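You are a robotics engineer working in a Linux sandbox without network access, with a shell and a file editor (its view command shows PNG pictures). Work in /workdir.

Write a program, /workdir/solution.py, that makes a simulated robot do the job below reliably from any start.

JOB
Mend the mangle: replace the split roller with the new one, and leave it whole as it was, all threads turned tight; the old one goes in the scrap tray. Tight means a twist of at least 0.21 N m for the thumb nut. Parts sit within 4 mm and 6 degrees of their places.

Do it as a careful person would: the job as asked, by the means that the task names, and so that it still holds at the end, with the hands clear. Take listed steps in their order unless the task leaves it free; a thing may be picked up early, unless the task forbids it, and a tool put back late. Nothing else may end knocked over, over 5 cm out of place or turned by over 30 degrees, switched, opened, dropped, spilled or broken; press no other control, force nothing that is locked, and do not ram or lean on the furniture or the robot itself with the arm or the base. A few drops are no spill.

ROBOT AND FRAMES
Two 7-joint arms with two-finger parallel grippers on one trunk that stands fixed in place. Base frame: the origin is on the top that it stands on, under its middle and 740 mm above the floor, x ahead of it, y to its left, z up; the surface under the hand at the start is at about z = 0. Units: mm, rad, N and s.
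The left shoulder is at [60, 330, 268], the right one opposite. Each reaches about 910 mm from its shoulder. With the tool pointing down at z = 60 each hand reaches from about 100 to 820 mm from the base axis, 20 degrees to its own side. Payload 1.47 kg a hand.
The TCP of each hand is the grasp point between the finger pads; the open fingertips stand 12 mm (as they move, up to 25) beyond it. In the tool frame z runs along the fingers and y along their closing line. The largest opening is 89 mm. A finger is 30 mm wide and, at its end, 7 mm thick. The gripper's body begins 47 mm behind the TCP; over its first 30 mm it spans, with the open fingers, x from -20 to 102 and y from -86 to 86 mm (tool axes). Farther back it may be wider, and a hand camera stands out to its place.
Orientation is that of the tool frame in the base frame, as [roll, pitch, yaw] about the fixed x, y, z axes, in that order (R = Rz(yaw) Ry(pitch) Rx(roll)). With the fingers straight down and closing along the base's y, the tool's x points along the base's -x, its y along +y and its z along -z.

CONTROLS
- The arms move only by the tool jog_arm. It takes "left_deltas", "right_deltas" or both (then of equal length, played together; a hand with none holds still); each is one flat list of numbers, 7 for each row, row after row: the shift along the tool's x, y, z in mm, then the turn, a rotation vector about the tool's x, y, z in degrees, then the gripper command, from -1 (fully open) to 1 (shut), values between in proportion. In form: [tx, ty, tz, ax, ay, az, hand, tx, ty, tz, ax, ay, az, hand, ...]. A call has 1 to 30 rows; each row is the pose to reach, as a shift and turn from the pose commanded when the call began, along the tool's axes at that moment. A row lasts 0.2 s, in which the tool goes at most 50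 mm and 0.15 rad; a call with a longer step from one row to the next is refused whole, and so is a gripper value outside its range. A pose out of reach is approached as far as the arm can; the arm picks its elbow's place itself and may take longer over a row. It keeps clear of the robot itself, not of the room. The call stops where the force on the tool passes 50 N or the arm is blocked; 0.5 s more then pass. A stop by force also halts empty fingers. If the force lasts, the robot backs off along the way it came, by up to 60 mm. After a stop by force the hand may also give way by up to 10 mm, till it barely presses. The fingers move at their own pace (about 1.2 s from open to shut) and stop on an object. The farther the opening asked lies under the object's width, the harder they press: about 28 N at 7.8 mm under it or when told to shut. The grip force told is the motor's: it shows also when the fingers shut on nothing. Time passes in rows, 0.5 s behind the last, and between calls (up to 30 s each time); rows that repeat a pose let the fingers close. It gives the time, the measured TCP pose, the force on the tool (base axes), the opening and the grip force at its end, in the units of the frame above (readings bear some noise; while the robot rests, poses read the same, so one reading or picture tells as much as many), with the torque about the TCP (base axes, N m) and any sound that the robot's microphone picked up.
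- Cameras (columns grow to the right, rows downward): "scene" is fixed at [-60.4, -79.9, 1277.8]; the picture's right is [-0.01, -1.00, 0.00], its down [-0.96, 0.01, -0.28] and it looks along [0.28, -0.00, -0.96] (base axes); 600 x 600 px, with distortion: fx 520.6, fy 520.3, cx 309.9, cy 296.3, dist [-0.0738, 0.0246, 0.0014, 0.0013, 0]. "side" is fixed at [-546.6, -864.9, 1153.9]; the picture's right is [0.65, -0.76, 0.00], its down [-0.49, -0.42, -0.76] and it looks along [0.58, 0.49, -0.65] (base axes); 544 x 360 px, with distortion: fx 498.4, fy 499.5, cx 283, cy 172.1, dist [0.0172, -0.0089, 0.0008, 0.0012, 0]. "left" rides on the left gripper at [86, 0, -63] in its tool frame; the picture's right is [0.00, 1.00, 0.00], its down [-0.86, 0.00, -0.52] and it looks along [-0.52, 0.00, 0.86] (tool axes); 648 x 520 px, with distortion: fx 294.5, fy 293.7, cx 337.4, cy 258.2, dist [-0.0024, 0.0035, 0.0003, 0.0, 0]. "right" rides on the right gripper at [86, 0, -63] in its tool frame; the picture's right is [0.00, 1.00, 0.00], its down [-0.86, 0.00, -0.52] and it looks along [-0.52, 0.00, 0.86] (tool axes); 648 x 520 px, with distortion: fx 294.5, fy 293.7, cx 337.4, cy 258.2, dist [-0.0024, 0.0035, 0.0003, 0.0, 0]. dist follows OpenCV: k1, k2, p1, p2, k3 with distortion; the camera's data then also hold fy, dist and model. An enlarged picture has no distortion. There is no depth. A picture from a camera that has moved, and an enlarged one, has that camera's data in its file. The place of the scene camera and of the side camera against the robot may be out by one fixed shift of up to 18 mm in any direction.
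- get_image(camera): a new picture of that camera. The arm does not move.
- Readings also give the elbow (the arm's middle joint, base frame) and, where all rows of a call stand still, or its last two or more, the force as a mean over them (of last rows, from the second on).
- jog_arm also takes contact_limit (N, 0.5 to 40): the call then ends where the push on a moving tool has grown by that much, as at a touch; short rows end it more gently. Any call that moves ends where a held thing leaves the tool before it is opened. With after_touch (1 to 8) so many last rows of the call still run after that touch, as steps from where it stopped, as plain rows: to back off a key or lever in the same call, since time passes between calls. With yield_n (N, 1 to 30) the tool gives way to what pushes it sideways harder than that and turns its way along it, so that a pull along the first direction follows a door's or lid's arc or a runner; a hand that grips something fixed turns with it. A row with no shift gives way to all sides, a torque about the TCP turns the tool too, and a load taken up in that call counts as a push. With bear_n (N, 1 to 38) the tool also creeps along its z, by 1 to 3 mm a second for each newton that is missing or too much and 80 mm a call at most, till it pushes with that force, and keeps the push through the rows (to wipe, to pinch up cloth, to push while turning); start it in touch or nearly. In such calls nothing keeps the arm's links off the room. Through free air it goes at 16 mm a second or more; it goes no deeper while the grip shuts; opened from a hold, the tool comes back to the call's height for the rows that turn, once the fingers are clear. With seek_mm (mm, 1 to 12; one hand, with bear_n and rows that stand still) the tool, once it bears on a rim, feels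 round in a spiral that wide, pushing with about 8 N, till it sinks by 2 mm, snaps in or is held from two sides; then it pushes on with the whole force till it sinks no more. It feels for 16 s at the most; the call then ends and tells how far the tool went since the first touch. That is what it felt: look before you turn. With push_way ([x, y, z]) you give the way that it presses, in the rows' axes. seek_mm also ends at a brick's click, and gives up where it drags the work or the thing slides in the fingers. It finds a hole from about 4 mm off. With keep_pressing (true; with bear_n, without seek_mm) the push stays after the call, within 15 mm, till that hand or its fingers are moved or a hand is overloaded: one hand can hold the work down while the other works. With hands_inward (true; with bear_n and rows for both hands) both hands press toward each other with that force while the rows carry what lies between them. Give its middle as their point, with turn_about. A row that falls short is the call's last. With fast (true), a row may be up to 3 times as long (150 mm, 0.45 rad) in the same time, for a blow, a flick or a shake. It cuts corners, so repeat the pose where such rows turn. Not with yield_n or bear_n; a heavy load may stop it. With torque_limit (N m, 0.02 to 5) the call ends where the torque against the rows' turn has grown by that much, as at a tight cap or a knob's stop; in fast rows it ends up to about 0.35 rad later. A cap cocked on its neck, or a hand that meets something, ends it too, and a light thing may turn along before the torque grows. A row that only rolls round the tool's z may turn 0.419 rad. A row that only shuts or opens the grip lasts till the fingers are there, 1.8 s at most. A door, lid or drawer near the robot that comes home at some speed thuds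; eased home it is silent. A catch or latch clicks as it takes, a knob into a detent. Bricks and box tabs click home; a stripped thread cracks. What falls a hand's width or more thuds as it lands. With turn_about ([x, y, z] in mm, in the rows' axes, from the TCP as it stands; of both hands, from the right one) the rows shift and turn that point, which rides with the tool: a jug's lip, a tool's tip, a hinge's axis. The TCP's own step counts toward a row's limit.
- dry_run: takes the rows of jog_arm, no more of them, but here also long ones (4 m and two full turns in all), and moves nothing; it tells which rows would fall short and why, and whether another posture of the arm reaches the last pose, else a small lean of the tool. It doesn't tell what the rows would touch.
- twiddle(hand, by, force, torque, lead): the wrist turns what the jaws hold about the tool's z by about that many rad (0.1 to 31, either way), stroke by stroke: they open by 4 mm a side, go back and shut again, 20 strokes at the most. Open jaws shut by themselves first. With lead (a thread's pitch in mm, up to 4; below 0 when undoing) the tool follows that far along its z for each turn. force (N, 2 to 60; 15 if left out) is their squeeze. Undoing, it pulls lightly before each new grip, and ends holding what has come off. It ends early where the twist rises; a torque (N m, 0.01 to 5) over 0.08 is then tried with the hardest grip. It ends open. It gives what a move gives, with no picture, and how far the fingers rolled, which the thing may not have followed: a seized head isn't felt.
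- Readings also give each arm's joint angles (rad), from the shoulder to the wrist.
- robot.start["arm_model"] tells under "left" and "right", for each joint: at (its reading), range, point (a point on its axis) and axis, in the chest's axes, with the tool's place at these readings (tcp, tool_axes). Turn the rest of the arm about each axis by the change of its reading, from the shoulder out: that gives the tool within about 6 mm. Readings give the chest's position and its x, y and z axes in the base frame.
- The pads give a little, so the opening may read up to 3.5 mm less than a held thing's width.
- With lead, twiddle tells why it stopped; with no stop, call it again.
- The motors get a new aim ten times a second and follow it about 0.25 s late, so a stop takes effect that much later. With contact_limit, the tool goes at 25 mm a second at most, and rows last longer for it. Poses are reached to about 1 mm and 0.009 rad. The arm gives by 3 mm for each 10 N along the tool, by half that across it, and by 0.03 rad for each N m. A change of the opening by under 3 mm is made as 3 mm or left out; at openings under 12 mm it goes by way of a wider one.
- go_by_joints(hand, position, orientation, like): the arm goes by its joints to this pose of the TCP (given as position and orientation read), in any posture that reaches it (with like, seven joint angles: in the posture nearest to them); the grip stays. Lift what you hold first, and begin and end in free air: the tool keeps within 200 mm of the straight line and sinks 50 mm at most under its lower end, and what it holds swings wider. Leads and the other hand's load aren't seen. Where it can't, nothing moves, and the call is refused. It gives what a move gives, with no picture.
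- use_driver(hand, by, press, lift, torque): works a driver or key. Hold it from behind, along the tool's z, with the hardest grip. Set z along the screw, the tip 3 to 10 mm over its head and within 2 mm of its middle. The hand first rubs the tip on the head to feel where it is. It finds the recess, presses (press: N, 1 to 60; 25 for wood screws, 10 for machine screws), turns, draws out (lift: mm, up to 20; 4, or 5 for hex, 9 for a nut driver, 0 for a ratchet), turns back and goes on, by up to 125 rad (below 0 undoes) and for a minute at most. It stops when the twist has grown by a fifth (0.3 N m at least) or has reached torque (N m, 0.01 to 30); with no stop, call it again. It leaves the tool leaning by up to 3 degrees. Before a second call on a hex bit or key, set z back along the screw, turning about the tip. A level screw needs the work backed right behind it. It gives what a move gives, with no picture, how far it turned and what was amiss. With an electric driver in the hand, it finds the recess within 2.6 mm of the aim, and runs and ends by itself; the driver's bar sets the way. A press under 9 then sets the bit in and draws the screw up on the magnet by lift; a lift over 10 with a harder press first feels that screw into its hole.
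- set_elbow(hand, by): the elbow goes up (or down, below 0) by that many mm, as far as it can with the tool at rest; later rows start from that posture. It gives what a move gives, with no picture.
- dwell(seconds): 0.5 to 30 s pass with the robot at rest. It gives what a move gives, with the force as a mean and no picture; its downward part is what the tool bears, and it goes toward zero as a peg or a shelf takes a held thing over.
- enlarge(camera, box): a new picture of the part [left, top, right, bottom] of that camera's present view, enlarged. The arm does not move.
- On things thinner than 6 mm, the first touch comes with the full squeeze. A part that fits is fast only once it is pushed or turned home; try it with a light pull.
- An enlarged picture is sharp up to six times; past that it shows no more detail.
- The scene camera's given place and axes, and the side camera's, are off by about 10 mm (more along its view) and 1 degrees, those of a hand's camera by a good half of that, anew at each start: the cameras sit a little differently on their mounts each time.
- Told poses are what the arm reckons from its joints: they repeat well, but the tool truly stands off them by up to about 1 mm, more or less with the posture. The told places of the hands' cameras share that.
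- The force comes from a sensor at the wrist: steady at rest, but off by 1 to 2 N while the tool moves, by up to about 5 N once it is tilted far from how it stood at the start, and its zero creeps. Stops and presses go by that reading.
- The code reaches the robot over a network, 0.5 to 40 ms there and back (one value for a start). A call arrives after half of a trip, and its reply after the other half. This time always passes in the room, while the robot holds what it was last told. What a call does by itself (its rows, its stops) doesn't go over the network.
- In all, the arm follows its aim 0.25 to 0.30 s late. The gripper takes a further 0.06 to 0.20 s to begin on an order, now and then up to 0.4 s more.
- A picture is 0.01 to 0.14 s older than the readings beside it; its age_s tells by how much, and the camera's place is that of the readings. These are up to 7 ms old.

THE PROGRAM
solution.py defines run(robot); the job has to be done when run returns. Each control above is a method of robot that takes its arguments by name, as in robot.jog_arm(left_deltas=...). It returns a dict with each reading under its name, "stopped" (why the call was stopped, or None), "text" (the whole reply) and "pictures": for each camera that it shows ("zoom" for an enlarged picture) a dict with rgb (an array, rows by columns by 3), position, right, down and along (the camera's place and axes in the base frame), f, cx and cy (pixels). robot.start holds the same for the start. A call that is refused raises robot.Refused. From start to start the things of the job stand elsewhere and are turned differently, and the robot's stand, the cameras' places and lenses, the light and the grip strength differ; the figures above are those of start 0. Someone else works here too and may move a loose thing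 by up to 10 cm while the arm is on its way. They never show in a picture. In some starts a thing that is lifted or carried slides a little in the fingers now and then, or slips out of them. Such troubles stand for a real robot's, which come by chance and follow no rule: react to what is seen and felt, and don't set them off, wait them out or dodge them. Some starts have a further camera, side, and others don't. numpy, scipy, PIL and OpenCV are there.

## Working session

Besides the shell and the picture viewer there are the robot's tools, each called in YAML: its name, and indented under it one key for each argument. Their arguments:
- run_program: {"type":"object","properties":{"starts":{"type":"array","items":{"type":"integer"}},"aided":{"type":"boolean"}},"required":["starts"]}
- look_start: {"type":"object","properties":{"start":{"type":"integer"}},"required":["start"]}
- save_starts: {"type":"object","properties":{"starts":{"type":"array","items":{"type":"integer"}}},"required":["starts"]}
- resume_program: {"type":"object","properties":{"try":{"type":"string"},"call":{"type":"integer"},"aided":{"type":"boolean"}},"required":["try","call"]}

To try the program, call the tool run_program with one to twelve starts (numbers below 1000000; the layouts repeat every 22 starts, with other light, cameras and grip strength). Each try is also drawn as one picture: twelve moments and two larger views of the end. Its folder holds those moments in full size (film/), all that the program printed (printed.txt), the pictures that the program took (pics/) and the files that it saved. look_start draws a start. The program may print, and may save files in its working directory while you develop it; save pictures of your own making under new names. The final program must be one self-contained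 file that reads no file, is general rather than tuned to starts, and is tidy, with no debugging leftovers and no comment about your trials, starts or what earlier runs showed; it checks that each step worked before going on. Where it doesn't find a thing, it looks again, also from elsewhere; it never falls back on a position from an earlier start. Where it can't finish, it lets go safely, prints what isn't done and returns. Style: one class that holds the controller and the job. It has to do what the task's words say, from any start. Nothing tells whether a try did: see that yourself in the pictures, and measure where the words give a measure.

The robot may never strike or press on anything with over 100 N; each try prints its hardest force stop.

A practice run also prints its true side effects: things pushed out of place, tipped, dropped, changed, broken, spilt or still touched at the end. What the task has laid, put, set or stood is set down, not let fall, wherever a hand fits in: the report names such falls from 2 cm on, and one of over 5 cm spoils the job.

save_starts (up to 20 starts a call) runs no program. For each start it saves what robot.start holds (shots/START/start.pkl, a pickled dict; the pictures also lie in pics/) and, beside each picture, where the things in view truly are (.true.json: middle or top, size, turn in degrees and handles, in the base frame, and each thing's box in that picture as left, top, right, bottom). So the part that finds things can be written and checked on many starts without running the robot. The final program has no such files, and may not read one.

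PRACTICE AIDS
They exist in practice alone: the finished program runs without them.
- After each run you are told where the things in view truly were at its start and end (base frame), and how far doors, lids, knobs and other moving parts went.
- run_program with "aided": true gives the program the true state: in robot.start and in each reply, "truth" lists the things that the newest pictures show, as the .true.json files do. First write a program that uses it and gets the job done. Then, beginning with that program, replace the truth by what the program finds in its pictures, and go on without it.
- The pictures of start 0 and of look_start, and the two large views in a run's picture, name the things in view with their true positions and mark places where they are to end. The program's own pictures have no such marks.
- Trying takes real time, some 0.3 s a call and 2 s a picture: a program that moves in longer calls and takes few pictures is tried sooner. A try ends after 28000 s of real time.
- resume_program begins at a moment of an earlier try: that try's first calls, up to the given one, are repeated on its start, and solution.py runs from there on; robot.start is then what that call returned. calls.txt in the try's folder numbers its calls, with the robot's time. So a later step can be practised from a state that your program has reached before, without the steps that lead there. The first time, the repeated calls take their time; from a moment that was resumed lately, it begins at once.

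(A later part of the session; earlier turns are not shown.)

```bash
cd /workdir; sed -n 1,420p src/60_mender.py
```

```text
# ------------------------------------------------------------------------------------------------ job

class Mender:
    """Controller and job. A step that fails raises RuntimeError; the part is then taken up afresh."""

    def __init__(self, robot):
        def thing(name, kind, seat=None, seated=False):
            return Record(name=name, kind=kind, form=kind.form, pose=None, seat=seat, seated=seated, refitted=False,
                          lost=False, hand=None, gripped=None, held=None)

        self.robot, self.reply = robot, robot.start
        chest = shift(*self.reply["chest position"])
        chest[:3, :3] = Rotation.from_matrix(np.array(self.reply["chest axes"]).T).as_matrix()
        self.arms = {hand: arm_of(self.reply["arm_model"][hand], chest) for hand in HANDS}
        self.mast = np.array([ball for capsule in MAST_CAPSULES for ball in balls_along(*capsule)])
        self.openings = {hand: min(self.reply[hand + "_width"], 89.0) for hand in HANDS}
        self.waiting_poses = {hand: hanging(arm.shoulder[0] + 190, arm.shoulder[1] - 250 * arm.mirror, 450, -100 * DEG * arm.mirror)
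                              for hand, arm in self.arms.items()}
        self.aims = {hand: self.tool(hand) for hand in HANDS}
        self.waiting = set()

        self.frame, self.tray = thing("mangle", FRAME), thing("scrap tray", TRAY)
        self.rest, self.leaflet = thing("roller rest", REST), thing("leaflet", LEAFLET)
        self.stack = [thing(name, kind, seat, True) for name, kind, seat in STACK]
        self.old, self.new = thing("split roller", ROLLER, ROLLER_SEAT, True), thing("new roller", ROLLER, ROLLER_SEAT)
        self.old.form = roller_shape("wood")
        self.things = [self.frame, self.tray, self.rest, self.leaflet, *self.stack, self.old, self.new]

        # A Kalman filter keeps how each camera sits on its mount and where the mangle stands.
        self.mounts = {hand: inverse(self.tool(hand)) @ camera_of(self.reply["pictures"][hand]) for hand in HANDS}
        self.doubt = np.diag(np.square(([5] * 3 + [0.01] * 3) * 2 + [30, 30, 0.5, 0.001, 0.001, 0.1]))
        self.grid = grid_of(np.arange(-200, 1100, 6), np.arange(-900, 900, 6))
        self.bare = np.zeros(self.grid.shape[:2], bool)
        self.shunned, self.last_view = [], None

    # ------------------------------------------------------------------------------------ readings

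    def tool(self, hand):
        pose = shift(*self.reply[hand + "_position"])
        pose[:3, :3] = Rotation.from_euler("xyz", self.reply[hand + "_orientation"]).as_matrix()
        return pose

    def angles(self, hand):
        return np.array(self.reply[hand + "_joint angles"])

    def force(self, hand):
        return np.array(self.reply.get(hand + "_mean force", self.reply[hand + "_force"]))

    def load(self, hand):
        return next((thing for thing in self.things if thing.hand == hand), None)

    def check_load(self, hand):
        """A held part goes with its hand, unless the fingers have closed past it."""
        part = self.load(hand)
        if part and not part.seated:
            part.pose = self.tool(hand) @ part.held
            if self.reply[hand + "_width"] < part.kind.width - 6:
                part.hand, part.lost = None, True
                part.pose = upright(*part.pose[:2, 3], 0, heading(part.pose)) @ part.kind.rests[0]
                raise RuntimeError(f"the {part.name} has slipped out of the fingers")

    # -------------------------------------------------------------------------------------- moving

    @staticmethod
    def deltas(hand, rows):
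        """Rows of shift, turn and opening, as the robot takes them."""
        rows = np.array(rows, float)
        return {hand + "_deltas": np.c_[rows[:, :3], rows[:, 3:6] / DEG, 1 - rows[:, 6] / 44.5].ravel().tolist()}

    def rows_to(self, hand, poses):
        back, rows = inverse(self.aims[hand]), []
        for pose in poses:
            six = six_of(back @ pose)
            if rows and np.linalg.norm(six[3:] - rows[-1][3:6]) > math.pi:
                six[3:] *= 1 - 2 * math.pi / np.linalg.norm(six[3:])
            rows.append([*six, self.openings[hand]])
        return rows

    def jog(self, hand, rows, **limit):
        """Drive rows; tells whether the limit on force or torque ended them. Rows count from the pose last commanded,
        round which the readings scatter, so that pose is reckoned from the rows and only drawn towards the readings."""
        self.waiting.discard(hand)
        self.openings[hand] = rows[-1][6]
        self.reply = self.robot.jog_arm(**self.deltas(hand, rows), **limit)
        reckoned, tool = self.aims[hand] @ pose_of(rows[-1][:6]), self.tool(hand)
        distance, angle = gap(reckoned, tool)
        lost = self.reply["stopped"] or distance > 4 or angle > 0.03
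        self.aims[hand] = tool if lost else between(reckoned, tool, min(0.7, 0.25 + np.linalg.norm(rows[-1][:3]) / 500), 0.2)
        self.check_load(hand)
        if self.reply["stopped"] and not limit:
            raise RuntimeError(f"the {hand} arm was stopped: {self.reply['stopped']}")
        return bool(self.reply["stopped"])

    def drive(self, hand, poses, **limit):
        for first in range(0, len(poses), 30):
            if self.jog(hand, self.rows_to(hand, poses[first:first + 30]), **limit):
                return True
            if gap(self.tool(hand), poses[first:first + 30][-1])[0] > 9:
                raise RuntimeError(f"the {hand} arm fell short of its way")
        return False

    def in_reach(self, hand, rows):
        return "fall short" not in self.robot.dry_run(**self.deltas(hand, rows))["text"]

    def move(self, hand, *goals, step=45.0, **limit):
        """Drive straight from pose to pose."""
        return self.drive(hand, [pose for a, b in zip((self.aims[hand], *goals), goals) for pose in straight(a, b, step)], **limit)

    def rise(self, hand, by, **how):
        return self.move(hand, raised(self.aims[hand], by), **how)

    def grip(self, hand, opening):
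        self.jog(hand, [[0, 0, 0, 0, 0, 0, opening]])

    def give_way(self, hand, free):
        """Follow the push of a gripped part that is held fast, along the closing line, till none is left."""
        for _ in range(3):
            push = (self.force(hand) - free) @ self.tool(hand)[:3, 1]
            if abs(push) < 2.5:
                return
            self.jog(hand, [[0, np.clip(0.2 * push, -3, 3), 0, 0, 0, 0, 0]] * 2)

    def lower(self, hand, goal, beyond, limit):
        """Feel straight down to a little beyond the goal, slowly at both ends. Gives the height over the goal at
        which something was touched, or None."""
        height = self.aims[hand][2, 3] - goal[2, 3]
        heights = [height]
        while heights[-1] > -beyond:
            heights.append(max(-beyond, heights[-1] - (1.5 if heights[-1] > height - 6 or heights[-1] < 6 else 3.5)))
        stopped = self.drive(hand, [raised(goal, by) for by in heights[1:]], contact_limit=limit)
        height = self.tool(hand)[2, 3] - goal[2, 3]
        return height if stopped or height > 2 - beyond else None

    # ------------------------------------------------------------------------------------ planning

    def fixed_balls(self, hand, planned=False):
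        """The mast and the other arm, as it stands or as it will wait."""
        other = HANDS[1 - HANDS.index(hand)]
        angles = self.angles(other)
        if planned and other not in self.waiting:
            angles = postures(self.arms[other], [self.waiting_poses[other]], 0)[0][0]
        balls = arm_balls(self.arms[other], angles, hand_balls(self.openings[other]))
        return np.r_[balls.centres, self.mast[:, :3]], np.r_[balls.radii + 12, self.mast[:, 3]]

    def clearance(self, hand, angles, opening, ignore=None, laden=False, planned=False):
        """For rows of joint angles: the room round the hand and its load, and that round the arm and to the robot."""
        carried, part = hand_balls(opening), self.load(hand)
        if laden and part:
            points = part.kind.form.points[::1 + len(part.kind.form.points) // 40]
            carried = np.r_[carried, np.c_[moved(part.held, points), np.full(len(points), 5)]]
        balls = arm_balls(self.arms[hand], angles, carried)
        room = balls.centres[..., 2] - balls.radii
        for thing in self.things:
            if thing.pose is not None and thing.hand is None and thing is not ignore:
                room = np.minimum(room, room_to_boxes(balls.centres, balls.radii, thing.kind.boxes, thing.pose))
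        moving, outer, inner = balls.links > 0, balls.links > 4, balls.links < 2
        to_others = room_to_balls(balls.centres[..., moving, :], balls.radii[moving], *self.fixed_balls(hand, planned))
        to_itself = room_to_balls(balls.centres[..., outer, :], balls.radii[outer], balls.centres[..., inner, :], balls.radii[inner])
        to_things = room[..., moving & (balls.links < 6)].min(-1) - 5
        return room[..., balls.links == 6].min(-1), np.minimum(to_things, np.minimum(to_others, to_itself))

    def handiness(self, hand, chains, opening, ignore=None):
        """What it costs a hand to take up all poses of each chain; endless where it can't."""
        arm, chains = self.arms[hand], np.array(chains)
        costs = np.full(len(chains), np.inf)
        for swivel in SWIVELS:
            wanting = np.flatnonzero(costs > 1.5)
            if len(wanting):
                angles, reached = postures(arm, chains[wanting].reshape(-1, 4, 4), swivel)
                reached = reached.reshape(len(wanting), -1).all(1)
                wanting, angles = wanting[reached], angles.reshape(len(wanting), -1, 7)[reached]
            if len(wanting):
                at_hand, at_arm = self.clearance(hand, angles, opening, ignore, planned=True)
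                cost = (awkwardness(arm, angles) + crowding(at_hand - 0.5, 2) + crowding(at_arm, 25)).max(1)
                costs[wanting] = np.minimum(costs[wanting], cost)
        return costs

    def path_costs(self, hand, starts, paths, legs, ignore):
        """What it costs to drive each path and then the legs, of which the first has to lead through free air."""
        arm, part = self.arms[hand], self.load(hand)
        opening = part.kind.width if part else self.openings[hand]
        angles, reached = follow(arm, starts, paths)
        costs = np.where(reached.all(1), 0.2 * np.array([len(path) for path in paths]), np.inf)
        going = np.flatnonzero(reached.all(1))
        if len(going):
            at_hand, at_arm = self.clearance(hand, angles[going], opening, laden=True)
            now_hand, now_arm = self.clearance(hand, self.angles(hand)[None], opening, laden=True)
            costs[going] += crowding(at_hand.min(1) - min(6, now_hand[0] - 3), 20)
            costs[going] += crowding(at_arm.min(1) - min(0, now_arm[0] - 3), 25)
            costs[going] += awkwardness(arm, angles[going]).max(1) / 2 + awkwardness(arm, angles[going, -1])
        going = np.flatnonzero(np.isfinite(costs))
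        if len(going) and len(legs):
            later, reached = follow(arm, angles[going, -1], [sum(legs, [])] * len(going))
            at_hand, at_arm = self.clearance(hand, later, opening, ignore, laden=True)
            cost = crowding(at_hand[:, :len(legs[0])].min(1) - 6, 8) + crowding(at_arm.min(1), 25)
            costs[going] += np.where(reached.all(1), cost + awkwardness(arm, later).max(1), np.inf)
        return costs

    def way_to(self, hand, goal, legs=(), ignore=None):
        """The cheapest path to a pose that the robot, too, finds in reach, with its cost; endless if there is none."""
        paths = routes(self.arms[hand], self.aims[hand], goal)
        costs = self.path_costs(hand, self.angles(hand), paths, legs, ignore)
        for index in np.argsort(costs)[:np.isfinite(costs).sum()]:
            path = paths[index]
            if self.in_reach(hand, self.rows_to(hand, path[::-1 - len(path) // 24][::-1] + [leg[-1] for leg in legs])):
                return path, costs[index]
        return [], np.inf

    def go(self, hand, goal, then=(), ignore=None):
        """Take a hand to a pose, in a posture from which it can go on through the poses then. Tells if there is a way."""
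        if goal is not self.waiting_poses[hand]:
            self.step_aside(HANDS[1 - HANDS.index(hand)])
        legs = [straight(a, b, 30) for a, b in zip([goal, *then], then)]
        path, cost = self.way_to(hand, goal, legs, ignore)
        if cost > 0.2 * len(path) + 3 and self.change_posture(hand, goal, legs, ignore, cost):
            path, cost = self.way_to(hand, goal, legs, ignore)
        if path:
            self.drive(hand, [*path, goal])
        return bool(path)

    def change_posture(self, hand, goal, legs, ignore, to_beat):
        """Go by the joints, high over the table, to a posture from which a goal costs less. Tells if that was done."""
        arm, part = self.arms[hand], self.load(hand)

        def over(pose):
            offset = pose[:2, 3] - arm.shoulder[:2]
            offset *= np.clip(np.linalg.norm(offset), 220, 520) / np.linalg.norm(offset)
            return shift(*arm.shoulder[:2] + offset, max(440 if part else 370, pose[2, 3])) @ shift(*-pose[:3, 3]) @ pose

        likes = np.array([postures(arm, [over(goal)], swivel)[0][0] for swivel in SWIVELS])
        costs = np.min([self.path_costs(hand, likes, [[over(goal), *down]] * len(likes), legs, ignore)
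                        for down in sorted(routes(arm, over(goal), goal), key=len)[:4]], axis=0) + 4
        up = self.way_to(hand, over(self.aims[hand]))[0] if costs.min() < to_beat else []
        if not up:
            return False
        swings = np.linspace(follow(arm, self.angles(hand), [up])[0][0, -1], likes, 16)
        at_hand, at_arm = self.clearance(hand, swings, self.openings[hand], laden=True)
        costs += crowding(at_hand.min(0) - 20, 30) + crowding(at_arm.min(0), 25) + 0.2 * len(up)
        if not costs.min() < to_beat:
            return False
        self.drive(hand, up)
        try:
            self.reply = self.robot.go_by_joints(
                hand=hand, position=over(goal)[:3, 3].tolist(), like=likes[costs.argmin()].tolist(),
                orientation=Rotation.from_matrix(goal[:3, :3]).as_euler("xyz").tolist())
        except self.robot.Refused as refusal:
            print(f"The {hand} arm keeps its posture: {refusal}")
        self.aims[hand] = self.tool(hand)
        self.check_load(hand)
        return True

    def step_aside(self, hand):
        """Take a hand out to its own side, clear of the other one's work."""
        if hand not in self.waiting:
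            if not self.go(hand, self.waiting_poses[hand]):
                raise RuntimeError(f"the {hand} arm finds no way aside")
            self.waiting.add(hand)

    def start_cost(self, hand, goal):
        """About the seconds that a hand needs to get to a pose, with those for the other one to step aside."""
        others_busy = any(other not in self.waiting for other in HANDS if other != hand)
        shunned = sum(30 for who, pose in self.shunned if who == hand and gap(pose, goal)[0] < 40 and gap(pose, goal)[1] < 0.2)
        return travel_time(self.tool(hand), goal) + 4 * others_busy + shunned

    # ------------------------------------------------------------------------------------- looking

    def view(self, hand, reply):
        """The hand camera's picture in a reply, with what of the robot may be in it."""
        view = view_of(reply["pictures"][hand])
        view.hand, view.tool, view.colours = hand, self.tool(hand), colour_masks(view)
        view.pose = view.tool @ self.mounts[hand]
        view.covers = [(finger_shape(np.clip(self.reply[hand + "_width"], 0, 89)), self.tool(hand))]
        own, (centres, radii) = arm_balls(self.arms[hand], self.angles(hand), np.zeros((0, 4))), self.fixed_balls(hand)
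        view.balls = Record(centres=np.r_[own.centres[own.links < 4], centres], radii=np.r_[own.radii[own.links < 4], radii])
        self.last_view = view
        return view

    def look(self, hand):
        return self.view(hand, self.robot.get_image(camera=hand))

    def look_at(self, target, hands, earlier=(), height=370):
        """A view of a point from a handy place, from another side than the earlier views; None if there is none."""
        choices = []
        for hand in hands:
            poses = [viewpoint(target, yaw, height) for yaw in np.arange(12) * 30 * DEG]
            for pose, cost in zip(poses, self.handiness(hand, [[pose] for pose in poses], self.openings[hand])):
                alike = sum(max(0.0, pose[:3, 1] @ view.pose[:3, 0] + 0.3) for view in earlier)
                choices.append((cost + self.start_cost(hand, pose) + 8 * alike + 30 * bool(self.load(hand)), hand, pose))
        for cost, hand, pose in sorted(choices, key=lambda choice: choice[0])[:4]:
            if np.isfinite(cost) and self.go(hand, pose):
                return self.look(hand)
        return None

    def shapes_but(self, thing):
        """The shape that is fitted for a thing, and the other things as (shape, pose)."""
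        own = [part for part in self.things if thing is self.frame and part.seated and (part.kind is BAR or not part.refitted)]
        others = [(other.kind.form, other.pose) for other in self.things
                  if other.pose is not None and other is not thing and not any(other is part for part in own)]
        return joined([(thing.form, np.eye(4)), *((part.kind.form, part.seat) for part in own)]), others

    def put_mangle(self, pose):
        self.frame.pose = pose
        for part in self.things:
            if part.seated:
                part.pose = pose @ part.seat

    def find(self, thing, views, radius=None):
        """Look for a thing in views, all over the table or within a radius of its last place. Tells if it was found."""
        kind, (form, others) = thing.kind, self.shapes_but(thing)
        covering = [(other, pose) for other, pose in others if other is not TRAY.form and other is not REST.form]
        masks = [unhidden(view, covering) for view in views]
        grid, allowed = self.grid, self.table(views)
        if radius:
            steps = np.arange(-radius, radius + 1, 6 if is_long(kind) else 3)
            grid = grid_of(thing.pose[0, 3] + steps, thing.pose[1, 3] + steps)
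            allowed = np.ones(grid.shape[:2], bool)
        spread = [8, 8, 0, 0, 0, 0.06] if is_long(kind) else [3, 3, 0, 0, 0, 0.25]
        if kind is ROLLER:
            spread = [8, 6, 6, 0.001, 0.05, 0.06]
        elif kind is FRAME or kind is LEAFLET:
            spread = [15, 15, 6, 0.012, 0.012, 0.08]

        def guesses():
            if radius:
                yield [thing.pose]
            for rest in kind.rests:
                yield [pose for _, pose in likely_poses(views, masks, kind, form, raised(rest, 8 * (kind is ROLLER)), grid, allowed)]

        def fitted(guess):
            def worth(view):
                return len(visible_edges(view, form, guess, others).index) / np.linalg.norm(view.pose[:3, 3] - guess[:3, 3])

            chosen, pivot = sorted(views, key=worth)[-1 if kind is FRAME else -2:], upright(*guess[:3, 3], heading(guess))
            fit = fit_pose(chosen, form, guess, spread, pivot, others)
            if kind is BLOCK and tilt(guess) < 2 and fit.share > 0.5:
                flipped = fit_pose(chosen, form, fit.pose @ turn(z=math.pi), spread, pivot, others)
                fit = flipped if outdoes(flipped, fit) else fit
            fit.merit = fit.share * min(1.0, fit.count / 60)
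            if any(thing is part for part in self.stack) and (thing.lost or gap(fit.pose, thing.pose)[0] > 20):
                fit.merit *= 0.6 + 0.4 * share_beside_table(chosen, form, fit.pose, others)
            return fit

        best = Record(merit=0.0)
        for number, poses in enumerate(guesses()):
            for fit in map(fitted, poses):
                if fit.merit > best.merit + 0.03:
                    best = fit
            if number >= bool(radius) and best.merit > 0.8:
                break
        if best.merit < (0.35 if kind is LEAFLET else 0.55 if is_long(kind) else 0.62):
            return False
        pose = best.pose
        if kind.repeat == math.pi and tilt(pose) < 0.5 and thing.pose is not None and pose[:3, 0] @ thing.pose[:3, 0] < 0:
            pose = pose @ turn(z=math.pi)
        if thing is self.frame:
            self.doubt[[12, 13, 17], [12, 13, 17]] += np.square([8, 8, 0.03])
            self.put_mangle(upright(*pose[:2, 3], 0, heading(pose)))
        else:
            thing.pose, thing.lost = pose, False
        return True

    def table(self, views):
        """The cells of the grid within the outline of the table, as far as it has been seen."""
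        bare = self.bare | self.bare_in(views)
        outline = np.zeros(bare.shape, np.uint8)
        if bare.any():
            cv2.fillConvexPoly(outline, cv2.convexHull(cv2.findNonZero(bare.astype(np.uint8))), 1)
        return outline > 0

    def bare_in(self, views):
        hits = colour_counts(views, [unhidden(view, ()) for view in views], "table", self.grid)[1]
        return cv2.morphologyEx((hits > 0).astype(np.uint8), cv2.MORPH_OPEN, np.ones((7, 7))) > 0

    def seek(self, thing, views):
        """Find a thing in the views, or else from other sides of its last place and from all over the table."""
        if views and self.find(thing, views):
            return
        views = list(views)
        for _ in range(0 if thing.pose is None else 3):
            view = self.look_at(thing.pose[:3, 3] * (1, 1, 0), HANDS, views, 340)
            views += [view] * (view is not None)
            if view and self.find(thing, views, 260):
                return
        for target in ((420, 0), (330, -380), (330, 380), (150, 0), (750, 0), (100, -560), (100, 560)):
            view = self.look_at((*target, 0), HANDS, views[-1:], 430)
            views += [view] * (view is not None)
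            if view and self.find(thing, views):
                return
        raise RuntimeError(f"the {thing.name} isn't to be seen")

    def measure_mangle(self, view):
        """Where a view shows the mangle, or None. The fit also corrects the mount of the view's camera."""
        first = 6 * HANDS.index(view.hand)
        for searched in (False, True):
            if searched and not self.find(self.frame, [view], 160):
                return None
            pivot = self.frame.pose @ shift(z=180)
            lever, slopes = adjoint(inverse(pivot) @ view.pose), np.zeros((6, 18))
            slopes[:, first:first + 6], slopes[:, 12:] = -lever, np.eye(6)
            noise = lever @ np.diag(np.square([0.35] * 3 + [0.0012] * 3)) @ lever.T
            spread = np.sqrt(np.diag(slopes @ self.doubt @ slopes.T + noise)) + [2.5, 2.5, 0.5, 0.002, 0.002, 0.006]
            form, others = self.shapes_but(self.frame)
            fit = fit_pose([view], form, self.frame.pose, spread, pivot, others)
            if fit.share > (0.5 if searched else 0.62) and fit.count > 50:
                break
        else:
            return None
        miss = six_of(inverse(pivot) @ fit.pose @ shift(z=180))
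        noise += np.linalg.inv(0.1 * fit.information + np.diag((3 * spread) ** -2.0))
        self.doubt[[12, 13, 17], [12, 13, 17]] += np.square([0.1, 0.1, 0.0005])
        if miss @ np.linalg.solve(slopes @ self.doubt @ slopes.T + noise, miss) > 30:
            self.doubt[[12, 13, 17], [12, 13, 17]] += np.square([8, 8, 0.03])
        gain = self.doubt @ slopes.T @ np.linalg.inv(slopes @ self.doubt @ slopes.T + noise)
        change, seen = gain @ miss, inverse(view.pose) @ fit.pose
        self.doubt -= gain @ slopes @ self.doubt
        for hand, six in zip(HANDS, (change[:6], change[6:12])):
            self.mounts[hand] = self.mounts[hand] @ pose_of(six)
        self.put_mangle(pivot @ pose_of(change[12:]) @ shift(z=-180))
        view.pose = view.tool @ self.mounts[view.hand]
        seen = view.pose @ seen @ shift(z=180)
```

```bash
cd /workdir; sed -n 420,700p src/60_mender.py
```

```text
        seen = view.pose @ seen @ shift(z=180)
        return upright(*seen[:3, 3], heading(seen)) @ shift(z=-180)

    def measure(self, thing, view):
        """Where a view shows a thing that isn't held. If it doesn't, the thing is sought and None is given."""
        if thing is self.frame or thing.seated:
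            seen = self.measure_mangle(view)
            if seen is not None:
                return seen @ thing.seat if thing.seated else seen
        elif self.find(thing, [view], 150):
            return thing.pose
        self.seek(self.frame if thing.seated else thing, [])
        return None

    def measure_load(self, part, view):
        """Find how a part lies in the fingers now: about as it was gripped, unless it has clearly slid."""
        tool, others, best = self.tool(part.hand), self.shapes_but(part)[1], None
        for spread in ([1.5, 0.6, 0.6, 0.006, 0.004, 0.006], [6, 0.6, 6, 0.008, 0.2, 0.006], [14, 0.6, 8, 0.008, 0.08, 0.006]):
            fit = fit_pose([view], part.form, tool @ part.gripped, spread, tool @ shift(z=part.kind.depth), others)
            if best is None or fit.share > best.share + 0.08 and fit.hits.sum() > best.hits.sum():
                best, slid = fit, best is not None
        part.lost = best.share < 0.5
        if not part.lost:
            part.pose, part.held = best.pose, inverse(tool) @ best.pose
            part.gripped = part.held if slid else part.gripped

    def survey(self):
        """Find the things, calibrate both hand cameras on the mangle and map the bare table."""
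        views = [self.view(hand, self.robot.start) for hand in HANDS]
        for hand in sorted(HANDS, key=lambda hand: -abs(self.tool(hand)[1, 3])):
            self.step_aside(hand)
        views += [self.look(hand) for hand in HANDS]
        self.seek(self.frame, views)
        for hand in HANDS[::-1] if self.frame.pose[1, 3] > 0 else HANDS:
            tried, good = [], 0
            while good < 3:
                view = self.look_at(moved(self.frame.pose, (0, 0, 150)), [hand], tried) if len(tried) < 7 else None
                if view is None:
                    raise RuntimeError(f"the {hand} camera can't be calibrated on the mangle")
                tried.append(view)
                good += self.measure_mangle(view) is not None
            views += tried
        for view in views:
            view.pose = view.tool @ self.mounts[view.hand]
        self.bare = self.bare_in(views)
        self.find(self.leaflet, views)
        self.seek(self.tray, views)
        self.seek(self.new, views)
        self.rest.pose = upright(*self.new.pose[:2, 3], 0, heading(self.new.pose))
        self.find(self.rest, views, 200)

    # ------------------------------------------------------------------------------ taking and putting

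    def free_places(self, part, hand, rest):
        """Poses in which a part can rest on the table with room round it, with their costs."""
        free = self.bare.astype(np.uint8)
        origin = self.grid[0, 0, :2]
        for thing in self.things:
            if thing.pose is not None and thing is not part and not thing.seated:
                corners = moved(thing.pose, list(itertools.product(*np.c_[thing.kind.boxes[:, 0].min(0), thing.kind.boxes[:, 1].max(0)])))
                outline = cv2.convexHull(np.rint((corners[:, :2] - origin) / 6).astype(np.int32))
                cv2.fillConvexPoly(free, outline, 0)
                cv2.polylines(free, [outline], True, 0, 13 if corners[:, 2].max() > 100 else 1)
        room = cv2.distanceTransform(free, cv2.DIST_L2, 5) * 6
        spots = self.grid[::4, ::4][room[::4, ::4] > 45]
        spine = np.linspace(-120, 120, 7) if is_long(part.kind) else np.zeros(1)
        reach = np.linalg.norm(spots[:, :2] - self.arms[hand].shoulder[:2], axis=1)
        far = np.linalg.norm(spots[:, :2] - moved(self.frame.pose, part.seat[:3, 3])[:2], axis=1)
        base = far / 110 + (np.maximum(reach - 540, 0) + np.maximum(260 - reach, 0) + np.maximum(160 - spots[:, 0], 0)) / 15
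        places = []
        for yaw in heading(self.frame.pose) + np.arange(12) * 30 * DEG:
            cells = np.rint((spots[:, None, :2] + np.outer(spine, (math.cos(yaw), math.sin(yaw))) - origin) / 6).astype(int)
            cells = np.clip(cells, 0, np.array(room.shape[::-1]) - 1)
            costs = base + 2 * crowding(room[cells[..., 1], cells[..., 0]].min(1) - 30 - part.kind.width / 2, 45)
            for _ in range(4):
                if len(costs) and np.isfinite(costs.min()):
                    spot = spots[costs.argmin()]
                    places.append((upright(*spot[:2], 0, yaw) @ rest, costs.min()))
                    costs = np.where(np.linalg.norm(spots - spot, axis=1) < 90, np.inf, costs)
        return places

    def endings(self, part, place, hand, grip, start):
        """Where a hand can put a part that it holds with a grip, as (cost, part's pose, height to hover at), best first."""
        kind, rest = part.kind, best_rest(part.kind, grip)
        if place is None:
            ends = self.free_places(part, hand, rest)
        else:
            seat = place.pose @ (part.seat if place is self.frame else TRAY_SEAT)
            ends = [(pose, 0.0) for pose in same_seats(kind, seat)]
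        if not ends:
            return []
        hover = 60 if place is None else 130 if place is self.tray else hover_height(kind) - part.seat[2, 3]
        chains = [[raised(pose @ grip, by) for by in (4 * (place is None), 25, hover)] for pose, _ in ends]
        if place is None and tilt(rest) > 0.1:
            next_grip = righting_grips(kind, rest)[0][0]
            chains = [[backed(pose @ next_grip, 10), *chain] for chain, (pose, _) in zip(chains, ends)]
        costs = self.handiness(hand, chains, kind.width + 12, part)
        found = [(cost + extra + travel_time(start, chain[-1]), pose, hover)
                 for cost, chain, (pose, extra) in zip(costs, chains, ends) if np.isfinite(cost)]
        return sorted(found, key=lambda ending: ending[0])

    def turning_cost(self, part, hand):
        """About the seconds that a hand loses in changing its grip while it turns a nut."""
        grip = grips_of(NUT, False)[0][0]
        chains = [[pose @ grip] for pose in same_seats(NUT, self.frame.pose @ part.seat)]
        return 150 / (np.isfinite(self.handiness(hand, chains, NUT.width + 10, part)).sum() + 0.1)

    def takings(self, part, place):
        """The ways to take a part, best first. Those that aren't direct can only bring it to the table."""
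        kind, toppled, found = part.kind, len(part.kind.rests) > 1 and tilt(part.pose) > 0.5, []
        lift = hover_height(kind) - part.seat[2, 3] if part.seated else 60
        for tilted, hand in itertools.product((False,) if toppled else (False, True), HANDS):
            if hand == HANDS[0] and any(taking.direct and taking.cost < 40 for taking in found):
                break
            grips = righting_grips(kind, part.pose) if toppled else grips_of(kind, tilted)
            poses = [(part.pose, 0)] if toppled else same_poses(kind, part.pose, tilted)
            options = [(index, pose @ grip, cost + extra) for index, (grip, cost) in enumerate(grips) for pose, extra in poses]
            chains = [[backed(tool, 80), backed(tool, 25), tool, raised(tool, lift)] for _, tool, _ in options]
            costs = self.handiness(hand, chains, kind.width + 12, part) + [cost for _, _, cost in options]
            if kind is NUT and not toppled and (part.seated or place is self.frame):
                costs += self.turning_cost(part, hand)
            onward = {}
            for number in np.argsort(costs)[:min(16, np.isfinite(costs).sum())]:
                (index, tool, _), chain = options[number], chains[number]
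                if index not in onward:
                    ends = [] if toppled and kind is not SPRING else self.endings(part, place, hand, grips[index][0], chain[-1])
                    onward[index] = (ends or self.endings(part, None, hand, grips[index][0], chain[-1]), bool(ends))
                ends, direct = onward[index]
                if ends:
                    found.append(Record(cost=costs[number] + self.start_cost(hand, chain[0]) + ends[0][0] + 40 * (not direct), hand=hand,
                                        grip=inverse(part.pose) @ tool, held=inverse(grips[index][0]), chain=chain, lift=lift, direct=direct))
        return sorted(found, key=lambda taking: taking.cost)

    def approach(self, part, place):
        """Bring a hand over a part and look at it. Gives the way to take it, and the tool's pose for that."""
        for _ in range(4):
            for taking in self.takings(part, place)[:6]:
                hand, chain = taking.hand, taking.chain
                self.openings[hand] = part.kind.width + 12
                peeks = [chain[0] @ shift(x=60 - part.kind.along)] * (is_long(part.kind) and not part.seated)
                if any(self.go(hand, start, chain, part) for start in (*peeks, chain[0])):
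                    break
                self.shunned.append((hand, chain[0]))
            else:
                self.seek(self.frame if part.seated else part, [])
                continue
            planned, seen = part.pose, self.measure(part, self.look(hand))
            if seen is not None and is_near(part.kind, planned, seen, 15, 0.2):
                tool = aligned(part.kind, seen, planned) @ taking.grip
                if self.in_reach(hand, self.rows_to(hand, [backed(tool, 30), tool, raised(tool, taking.lift)])):
                    return taking, tool
                self.shunned.append((hand, chain[0]))
        raise RuntimeError(f"no hand gets to the {part.name}")

    def has_stayed(self, part, view):
        """Whether a view shows a loose part where it was seen last."""
        before, others = part.pose, self.shapes_but(part)[1]
        if fit_pose([view], part.form, before, [1.5, 1.5, 1, 0.01, 0.01, 0.02], others=others).share > 0.65:
            return True
        return self.find(part, [view], 150) and is_near(part.kind, before, part.pose, 5, 0.12)

    def take(self, part, place):
        """Grip a part and lift it clear. Tells whether it can go to the place with that grip."""
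        taking, tool = self.approach(part, place)
        hand, kind = taking.hand, part.kind
        over = backed(tool, kind.depth + 14 + kind.boxes[:, 1, 2].max() - kind.pinch)
        self.move(hand, backed(tool, 70), over)
        if self.move(hand, tool, step=5, contact_limit=5) and gap(self.tool(hand), tool)[0] > 2.5:
            raise RuntimeError(f"the fingers met something on their way to the {part.name}")
        if not part.seated and not self.has_stayed(part, self.look(hand)):
            raise RuntimeError(f"the {part.name} isn't between the fingers")
        free = self.force(hand)
        self.grip(hand, 0)
        if not -4.5 < self.reply[hand + "_width"] - kind.width < 2.5:
            raise RuntimeError(f"the fingers missed the {part.name}")
        part.hand, part.gripped, part.held = hand, taking.held, taking.held
        if part.seated:
            self.give_way(hand, free)
            if kind is NUT:
                self.unscrew(part)
            self.draw_out(part)
        else:
            self.rise(hand, taking.lift, step=20)
        return taking.direct

    def draw_out(self, part):
        """Lift a part out of the mangle, gently while it is guided."""
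        hand, kind = part.hand, part.kind
        part.seated = False
        self.check_load(hand)
        for _ in range(4):
            if not self.rise(hand, max(1, kind.entry + 5 - part.pose[2, 3]), step=5, contact_limit=kind.weight + 8):
                self.rise(hand, hover_height(kind) - part.pose[2, 3], step=25)
                return
            self.move(hand, shift(*np.clip(0.17 * self.force(hand)[:2], -1.5, 1.5), -1) @ self.aims[hand])
        raise RuntimeError(f"the {part.name} sticks in the mangle")

    def peeks(self, part, hover, place):
        """Poses at or beside a hover pose from which the camera sees a place past a held part, best first."""
        def cost(tool):
            view = Record(**vars(self.last_view))
            view.pose = tool @ self.mounts[part.hand]
            view.covers = [(finger_shape(part.kind.width), tool), (part.kind.form, tool @ part.held)]
            count = len(visible_edges(view, place.kind.form, place.pose).index)
            return travel_time(self.tool(part.hand), tool) + 2 * travel_time(tool, hover) + max(0, 250 - count) / 10

        offsets = [(0, 0, 0)] * (not is_long(part.kind)) + list(itertools.product((-85, 35, 155), (-170, -75, 75, 170), (0, 60)))
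        return sorted((shift(*moved(turn(z=heading(hover)), offset)) @ hover for offset in offsets), key=cost)[:8]

    def carry(self, part, place):
        """Bring a held part near its place and look at both. Gives the part's pose there, as the picture shows it."""
        hand = part.hand
        for _ in range(4):
            grip = inverse(part.held)
            for _, end, hover in self.endings(part, place, hand, grip, self.tool(hand))[:8]:
                chain = [raised(end @ grip, hover), end @ grip]
                if any(self.go(hand, start, chain, part) for start in (self.peeks(part, chain[0], place) if place else chain[:1])):
                    break
            else:
                raise RuntimeError(f"the {hand} hand finds no way with the {part.name}")
            view = self.look(hand)
            self.measure_load(part, view)
            if place is not None:
                if part.lost:
                    raise RuntimeError(f"the {part.name} doesn't lie in the fingers as it should")
                planned, seen = place.pose, self.measure(place, view)
                if seen is None or gap(planned, seen)[0] > 15 or gap(planned, seen)[1] > 0.1:
                    continue
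                end = seen @ inverse(planned) @ end
            if gap(grip, inverse(part.held))[1] < 0.1:
                return end, hover
        raise RuntimeError(f"the {part.name} can't be aimed at its place")

    def let_go(self, part):
        """Open the fingers and draw them back."""
        hand, part.hand = part.hand, None
        self.grip(hand, part.kind.width + 12)
        self.move(hand, backed(self.aims[hand], 12), backed(self.aims[hand], 80), step=35)

    def set_down(self, part, place):
        """Set a held part down on the table or in the tray."""
        hand = part.hand
        end, hover = self.carry(part, place)
        goal = end @ inverse(part.held)
        doubt = 25 * part.lost
        self.move(hand, raised(goal, hover), raised(goal, (36 if place else 12) + doubt), step=30)
        height = self.lower(hand, goal, 6, 3)
        if height is None or height > 3.5 + doubt:
            self.move(hand, raised(goal, hover), step=25)
            self.bare &= np.linalg.norm(self.grid - end[:3, 3] * (1, 1, 0), axis=2) > (0 if place else 40)
            raise RuntimeError(f"the {part.name} found no even ground")
        self.let_go(part)
        part.pose = end
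        if place is self.tray:
            view = self.look(hand)
            if self.measure(part, view) is not None and (np.abs(moved(inverse(place.pose), part.pose[:3, 3])) > (22, 34, 34)).any():
                raise RuntimeError(f"the {part.name} doesn't lie in the tray")

    def refit(self, part):
        """Put a held part into its seat in the mangle, and look whether it sits. Where it catches, try beside."""
        hand, kind = part.hand, part.kind
        for attempt, (x, y) in enumerate(((0, 0), (0, 0), (1, 0), (-1, 0), (0, 1), (0, -1), (0, 0), (1.5, 1), (-1.5, -1))):
            if attempt % 5 == 1 or attempt == 0:
                end = self.carry(part, self.frame)[0]
            else:
                self.measure_load(part, self.look(hand))
            if self.feel_in(part, end @ shift(x * kind.play, y * kind.play) @ inverse(part.held)):
                break
            self.draw_out(part)
        else:
            raise RuntimeError(f"the {part.name} won't go into its seat")
        part.seated = part.refitted = True
        if kind is NUT:
            self.screw_on(part)
        self.let_go(part)
        self.put_mangle(self.frame.pose)
        self.check_seat(part, self.look(hand))

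    def feel_in(self, part, goal):
        """Lower a part into its seat, or a nut onto the start of its thread. Where it rubs or catches on the way, it
        goes on from a little beside. Tells whether it got there."""
```

```bash
cd /workdir; sed -n 700,900p src/60_mender.py
```

```text
        goes on from a little beside. Tells whether it got there."""
        hand, kind = part.hand, part.kind
        entry = kind.entry - part.seat[2, 3]
        self.move(hand, raised(goal, hover_height(kind) - part.seat[2, 3]))
        self.move(hand, raised(goal, entry + 3), step=15)
        goal, free = raised(goal, THREAD_TURNS * THREAD_PITCH * (kind is NUT)), self.force(hand)
        before, height, nudges = np.inf, self.lower(hand, goal, 3.5, 4), [(0.6, 0), (-0.6, 0), (0, 0.6), (0, -0.6)]
        while height is not None and height > 2 and kind is not NUT:
            aside = np.clip(0.2 * (self.force(hand) - free), -0.7, 0.7) * (1, 1, 0)
            if height > before - 2:
                if height > entry - 5 or not nudges:
                    break
                aside += self.frame.pose[:3, :2] @ nudges.pop(0)
            tool = self.tool(hand)
            goal = upright(*tool[:2, 3] + aside[:2], goal[2, 3], heading(tool @ inverse(goal))) @ shift(*-goal[:3, 3]) @ goal
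            self.move(hand, raised(goal, height + 1))
            before, height = height, self.lower(hand, goal, 4.5, 8)
        if kind is NUT and height is not None and height > 2:
            self.jog(hand, [[0] * 7], bear_n=6, seek_mm=3)
            height = self.tool(hand)[2, 3] - goal[2, 3]
        return height is not None and height < 2

    def sits(self, part, view, seat):
        """Whether a view shows a part in a seat, and not beside it."""
        others = self.shapes_but(part)[1]
        close, loose = (fit_pose([view], part.kind.form, seat, spread, seat, others)
                        for spread in ([1.5, 1.5, 0.5, 0.004, 0.004, 0.015], [3, 3, 4, 0.03, 0.03, 0.03]))
        return close.share > 0.5 and (is_near(part.kind, seat, loose.pose, 3.6, 5 * DEG) or loose.share < close.share + 0.1)

    def check_seat(self, part, view):
        seat = self.measure(part, view)
        if seat is not None and not self.sits(part, view, seat):
            raise RuntimeError(f"the {part.name} doesn't sit in its place")

    # ---------------------------------------------------------------------------------------- nuts

    def swing(self, part):
        """How far the hand that holds a nut can roll either way from where it is."""
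        hand, arm, limits = part.hand, self.arms[part.hand], []
        for way in (-1, 1):
            rolls = way * 0.2 * np.arange(1, 30)
            angles, reached = follow(arm, self.angles(hand), [[self.tool(hand) @ turn(z=roll) for roll in rolls]])
            at_hand, at_arm = self.clearance(hand, angles, NUT.width + 10, part)
            count = int(np.cumprod(reached & (at_hand > 0) & (at_arm > 0)).sum())
            while count and not self.in_reach(hand, [[0, 0, 0, 0, 0, roll, NUT.width + 10] for roll in rolls[:count]]):
                count = max(0, count - 2)
            limits.append(rolls[count - 1] if count else 0.0)
        if limits[1] - limits[0] < 0.7:
            raise RuntimeError(f"the {hand} hand has no room to turn the {part.name}")
        excess = max(0.0, limits[1] - limits[0] - 5.8)
        return limits[0] * (1 - excess / (excess + 5.8)), limits[1] * (1 - excess / (excess + 5.8))

    def stroke(self, hand, back, forth, sink=0.0, **limit):
        """Let go of a nut and roll back, if back isn't 0; then grip it and roll forth, sinking along its thread."""
        def shares(roll):
            count = math.ceil(abs(roll) / 0.417)
            return np.arange(1, count + 1) / max(count, 1)

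        rows = [[0, 0, 0, 0, 0, back * share, NUT.width + 10] for share in (0, *shares(back))] if back else []
        rows += [[0, 0, sink * share, 0, 0, back + forth * share, 0] for share in (0, *shares(forth))]
        return self.jog(hand, rows, **limit)

    def unscrew(self, part):
        """Turn a gripped nut off its thread."""
        hand = part.hand
        low, high = self.swing(part)
        roll = turns = 0.0
        while turns < THREAD_TURNS + 3:
            angle = min(high - low, 2 * math.pi * max(0.4, THREAD_TURNS + 0.2 - turns))
            self.stroke(hand, high - roll, -angle, -angle / (2 * math.pi) * THREAD_PITCH * (turns < THREAD_TURNS))
            roll, turns = high - angle, turns + angle / (2 * math.pi)
            if turns > THREAD_TURNS:
                height = self.tool(hand)[2, 3]
                if not self.jog(hand, [[0, 0, -by, 0, 0, 0, 0] for by in (1, 2, 3, 4)], contact_limit=5):
                    return
                self.jog(hand, [[0, 0, self.tool(hand)[2, 3] - height + 1, 0, 0, 0, 0]])
        raise RuntimeError(f"the {part.name} won't come off its thread")

    def screw_on(self, part):
        """Turn a nut that stands on the start of its thread down, and tighten it."""
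        hand = part.hand
        low, high = self.swing(part)
        middle = heading(self.tool(hand)) - (low + high) / 2

        def rolled():
            return (low + high) / 2 + wrapped(middle - heading(self.tool(hand)))

        start = turns = 0.0
        while turns < THREAD_TURNS + 4:
            sink = (high - start) / (2 * math.pi) * THREAD_PITCH * (turns < THREAD_TURNS)
            resists = self.stroke(hand, start and start - rolled(), high - start, sink, torque_limit=0.1)
            turns, start = turns + max(0.5, rolled() - start) / (2 * math.pi), low
            if resists and self.tighten(hand, max(-1.0, low - rolled())):
                if turns < THREAD_TURNS - 2:
                    raise RuntimeError(f"the {part.name} jams on its thread")
                return
        raise RuntimeError(f"the {part.name} turns without coming tight")

    def tighten(self, hand, back):
        """Roll back for a fresh grip on a nut, and turn it on in small steps. Tells whether it holds against the twist."""
        self.jog(hand, [[0, 0, 0, 0, 0, back * share / 3, NUT.width + 10] for share in range(4)])
        slack, twist = self.reply[hand + "_ft_torque"][2], 0.0
        self.grip(hand, 0)
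        for _ in range(9):
            if self.jog(hand, [[0, 0, 0, 0, 0, roll, 0] for roll in (0.035, 0.07)], torque_limit=WANTED_TWIST):
                return True
            twist = max(twist, slack - self.reply[hand + "_ft_torque"][2])
            if twist > WANTED_TWIST:
                break
        return twist > TIGHT_TWIST + 0.03

    # ----------------------------------------------------------------------------------------- job

    def back_off(self, part):
        """After a step that failed: leave a seated part where it is, and lift a hand that is among the things."""
        if part.hand and part.seated:
            self.let_go(part)
        for hand in HANDS:
            if self.aims[hand][2, 3] < 330:
                if not self.load(hand):
                    self.grip(hand, max(self.openings[hand], part.kind.width + 12))
                lifts = [(raised if self.load(hand) else backed)(self.aims[hand], by) for by in (25, 50, 75)]
                if self.in_reach(hand, self.rows_to(hand, lifts)):
                    self.drive(hand, lifts)

    def lies_free(self, part):
        """Whether a part lies where it is in the way of no other thing."""
        points = moved(part.pose, part.form.corners)
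        return all(room_to_boxes(points, np.zeros(len(points)), thing.kind.boxes, thing.pose).min() > 25
                   for thing in self.things if thing is not part and thing.pose is not None)

    def bring(self, part, place):
        """Bring a part into the mangle, into the tray or, with no place, onto the table."""
        failed = False
        for _ in range(9):
            try:
                if failed:
                    failed = False
                    self.back_off(part)
                if part.lost and not part.hand:
                    self.seek(part, [])
                    if place is None and self.lies_free(part):
                        return
                direct = part.hand is None and self.take(part, place)
                if direct and place is self.frame:
                    self.refit(part)
                else:
                    self.set_down(part, place if direct else None)
                if direct or place is None:
                    return
            except RuntimeError as snag:
                print(f"Trying again: {snag}.")
                failed = True
        raise RuntimeError(f"the {part.name} couldn't be brought to its place")

    def mend(self):
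        steps = [(part, None, "take off the " + part.name) for part in self.stack]
        steps += [(self.old, self.tray, "scrap the split roller"), (self.new, self.frame, "put in the new roller")]
        steps += [(part, self.frame, "put back the " + part.name) for part in self.stack[::-1]]
        try:
            self.survey()
            while steps:
                self.bring(*steps[0][:2])
                print(f"Done: {steps.pop(0)[2]}.")
        except (RuntimeError, self.robot.Refused) as snag:
            print(f"Stopped: {snag}. Not done: {', '.join(step[2] for step in steps)}.")
        self.finish()

    def finish(self):
        """Leave nothing in the hands, and take them clear of the work."""
        for part in self.things:
            try:
                if part.hand:
                    self.back_off(part)
                if part.hand:
                    self.bring(part, None)
            except (RuntimeError, self.robot.Refused) as snag:
                print(f"The {part.name} couldn't be set down: {snag}.")
        for hand in HANDS:
            try:
                self.step_aside(hand)
            except (RuntimeError, self.robot.Refused) as snag:
                print(f"The {hand} hand isn't aside: {snag}.")


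def run(robot):
    Mender(robot).mend()
```

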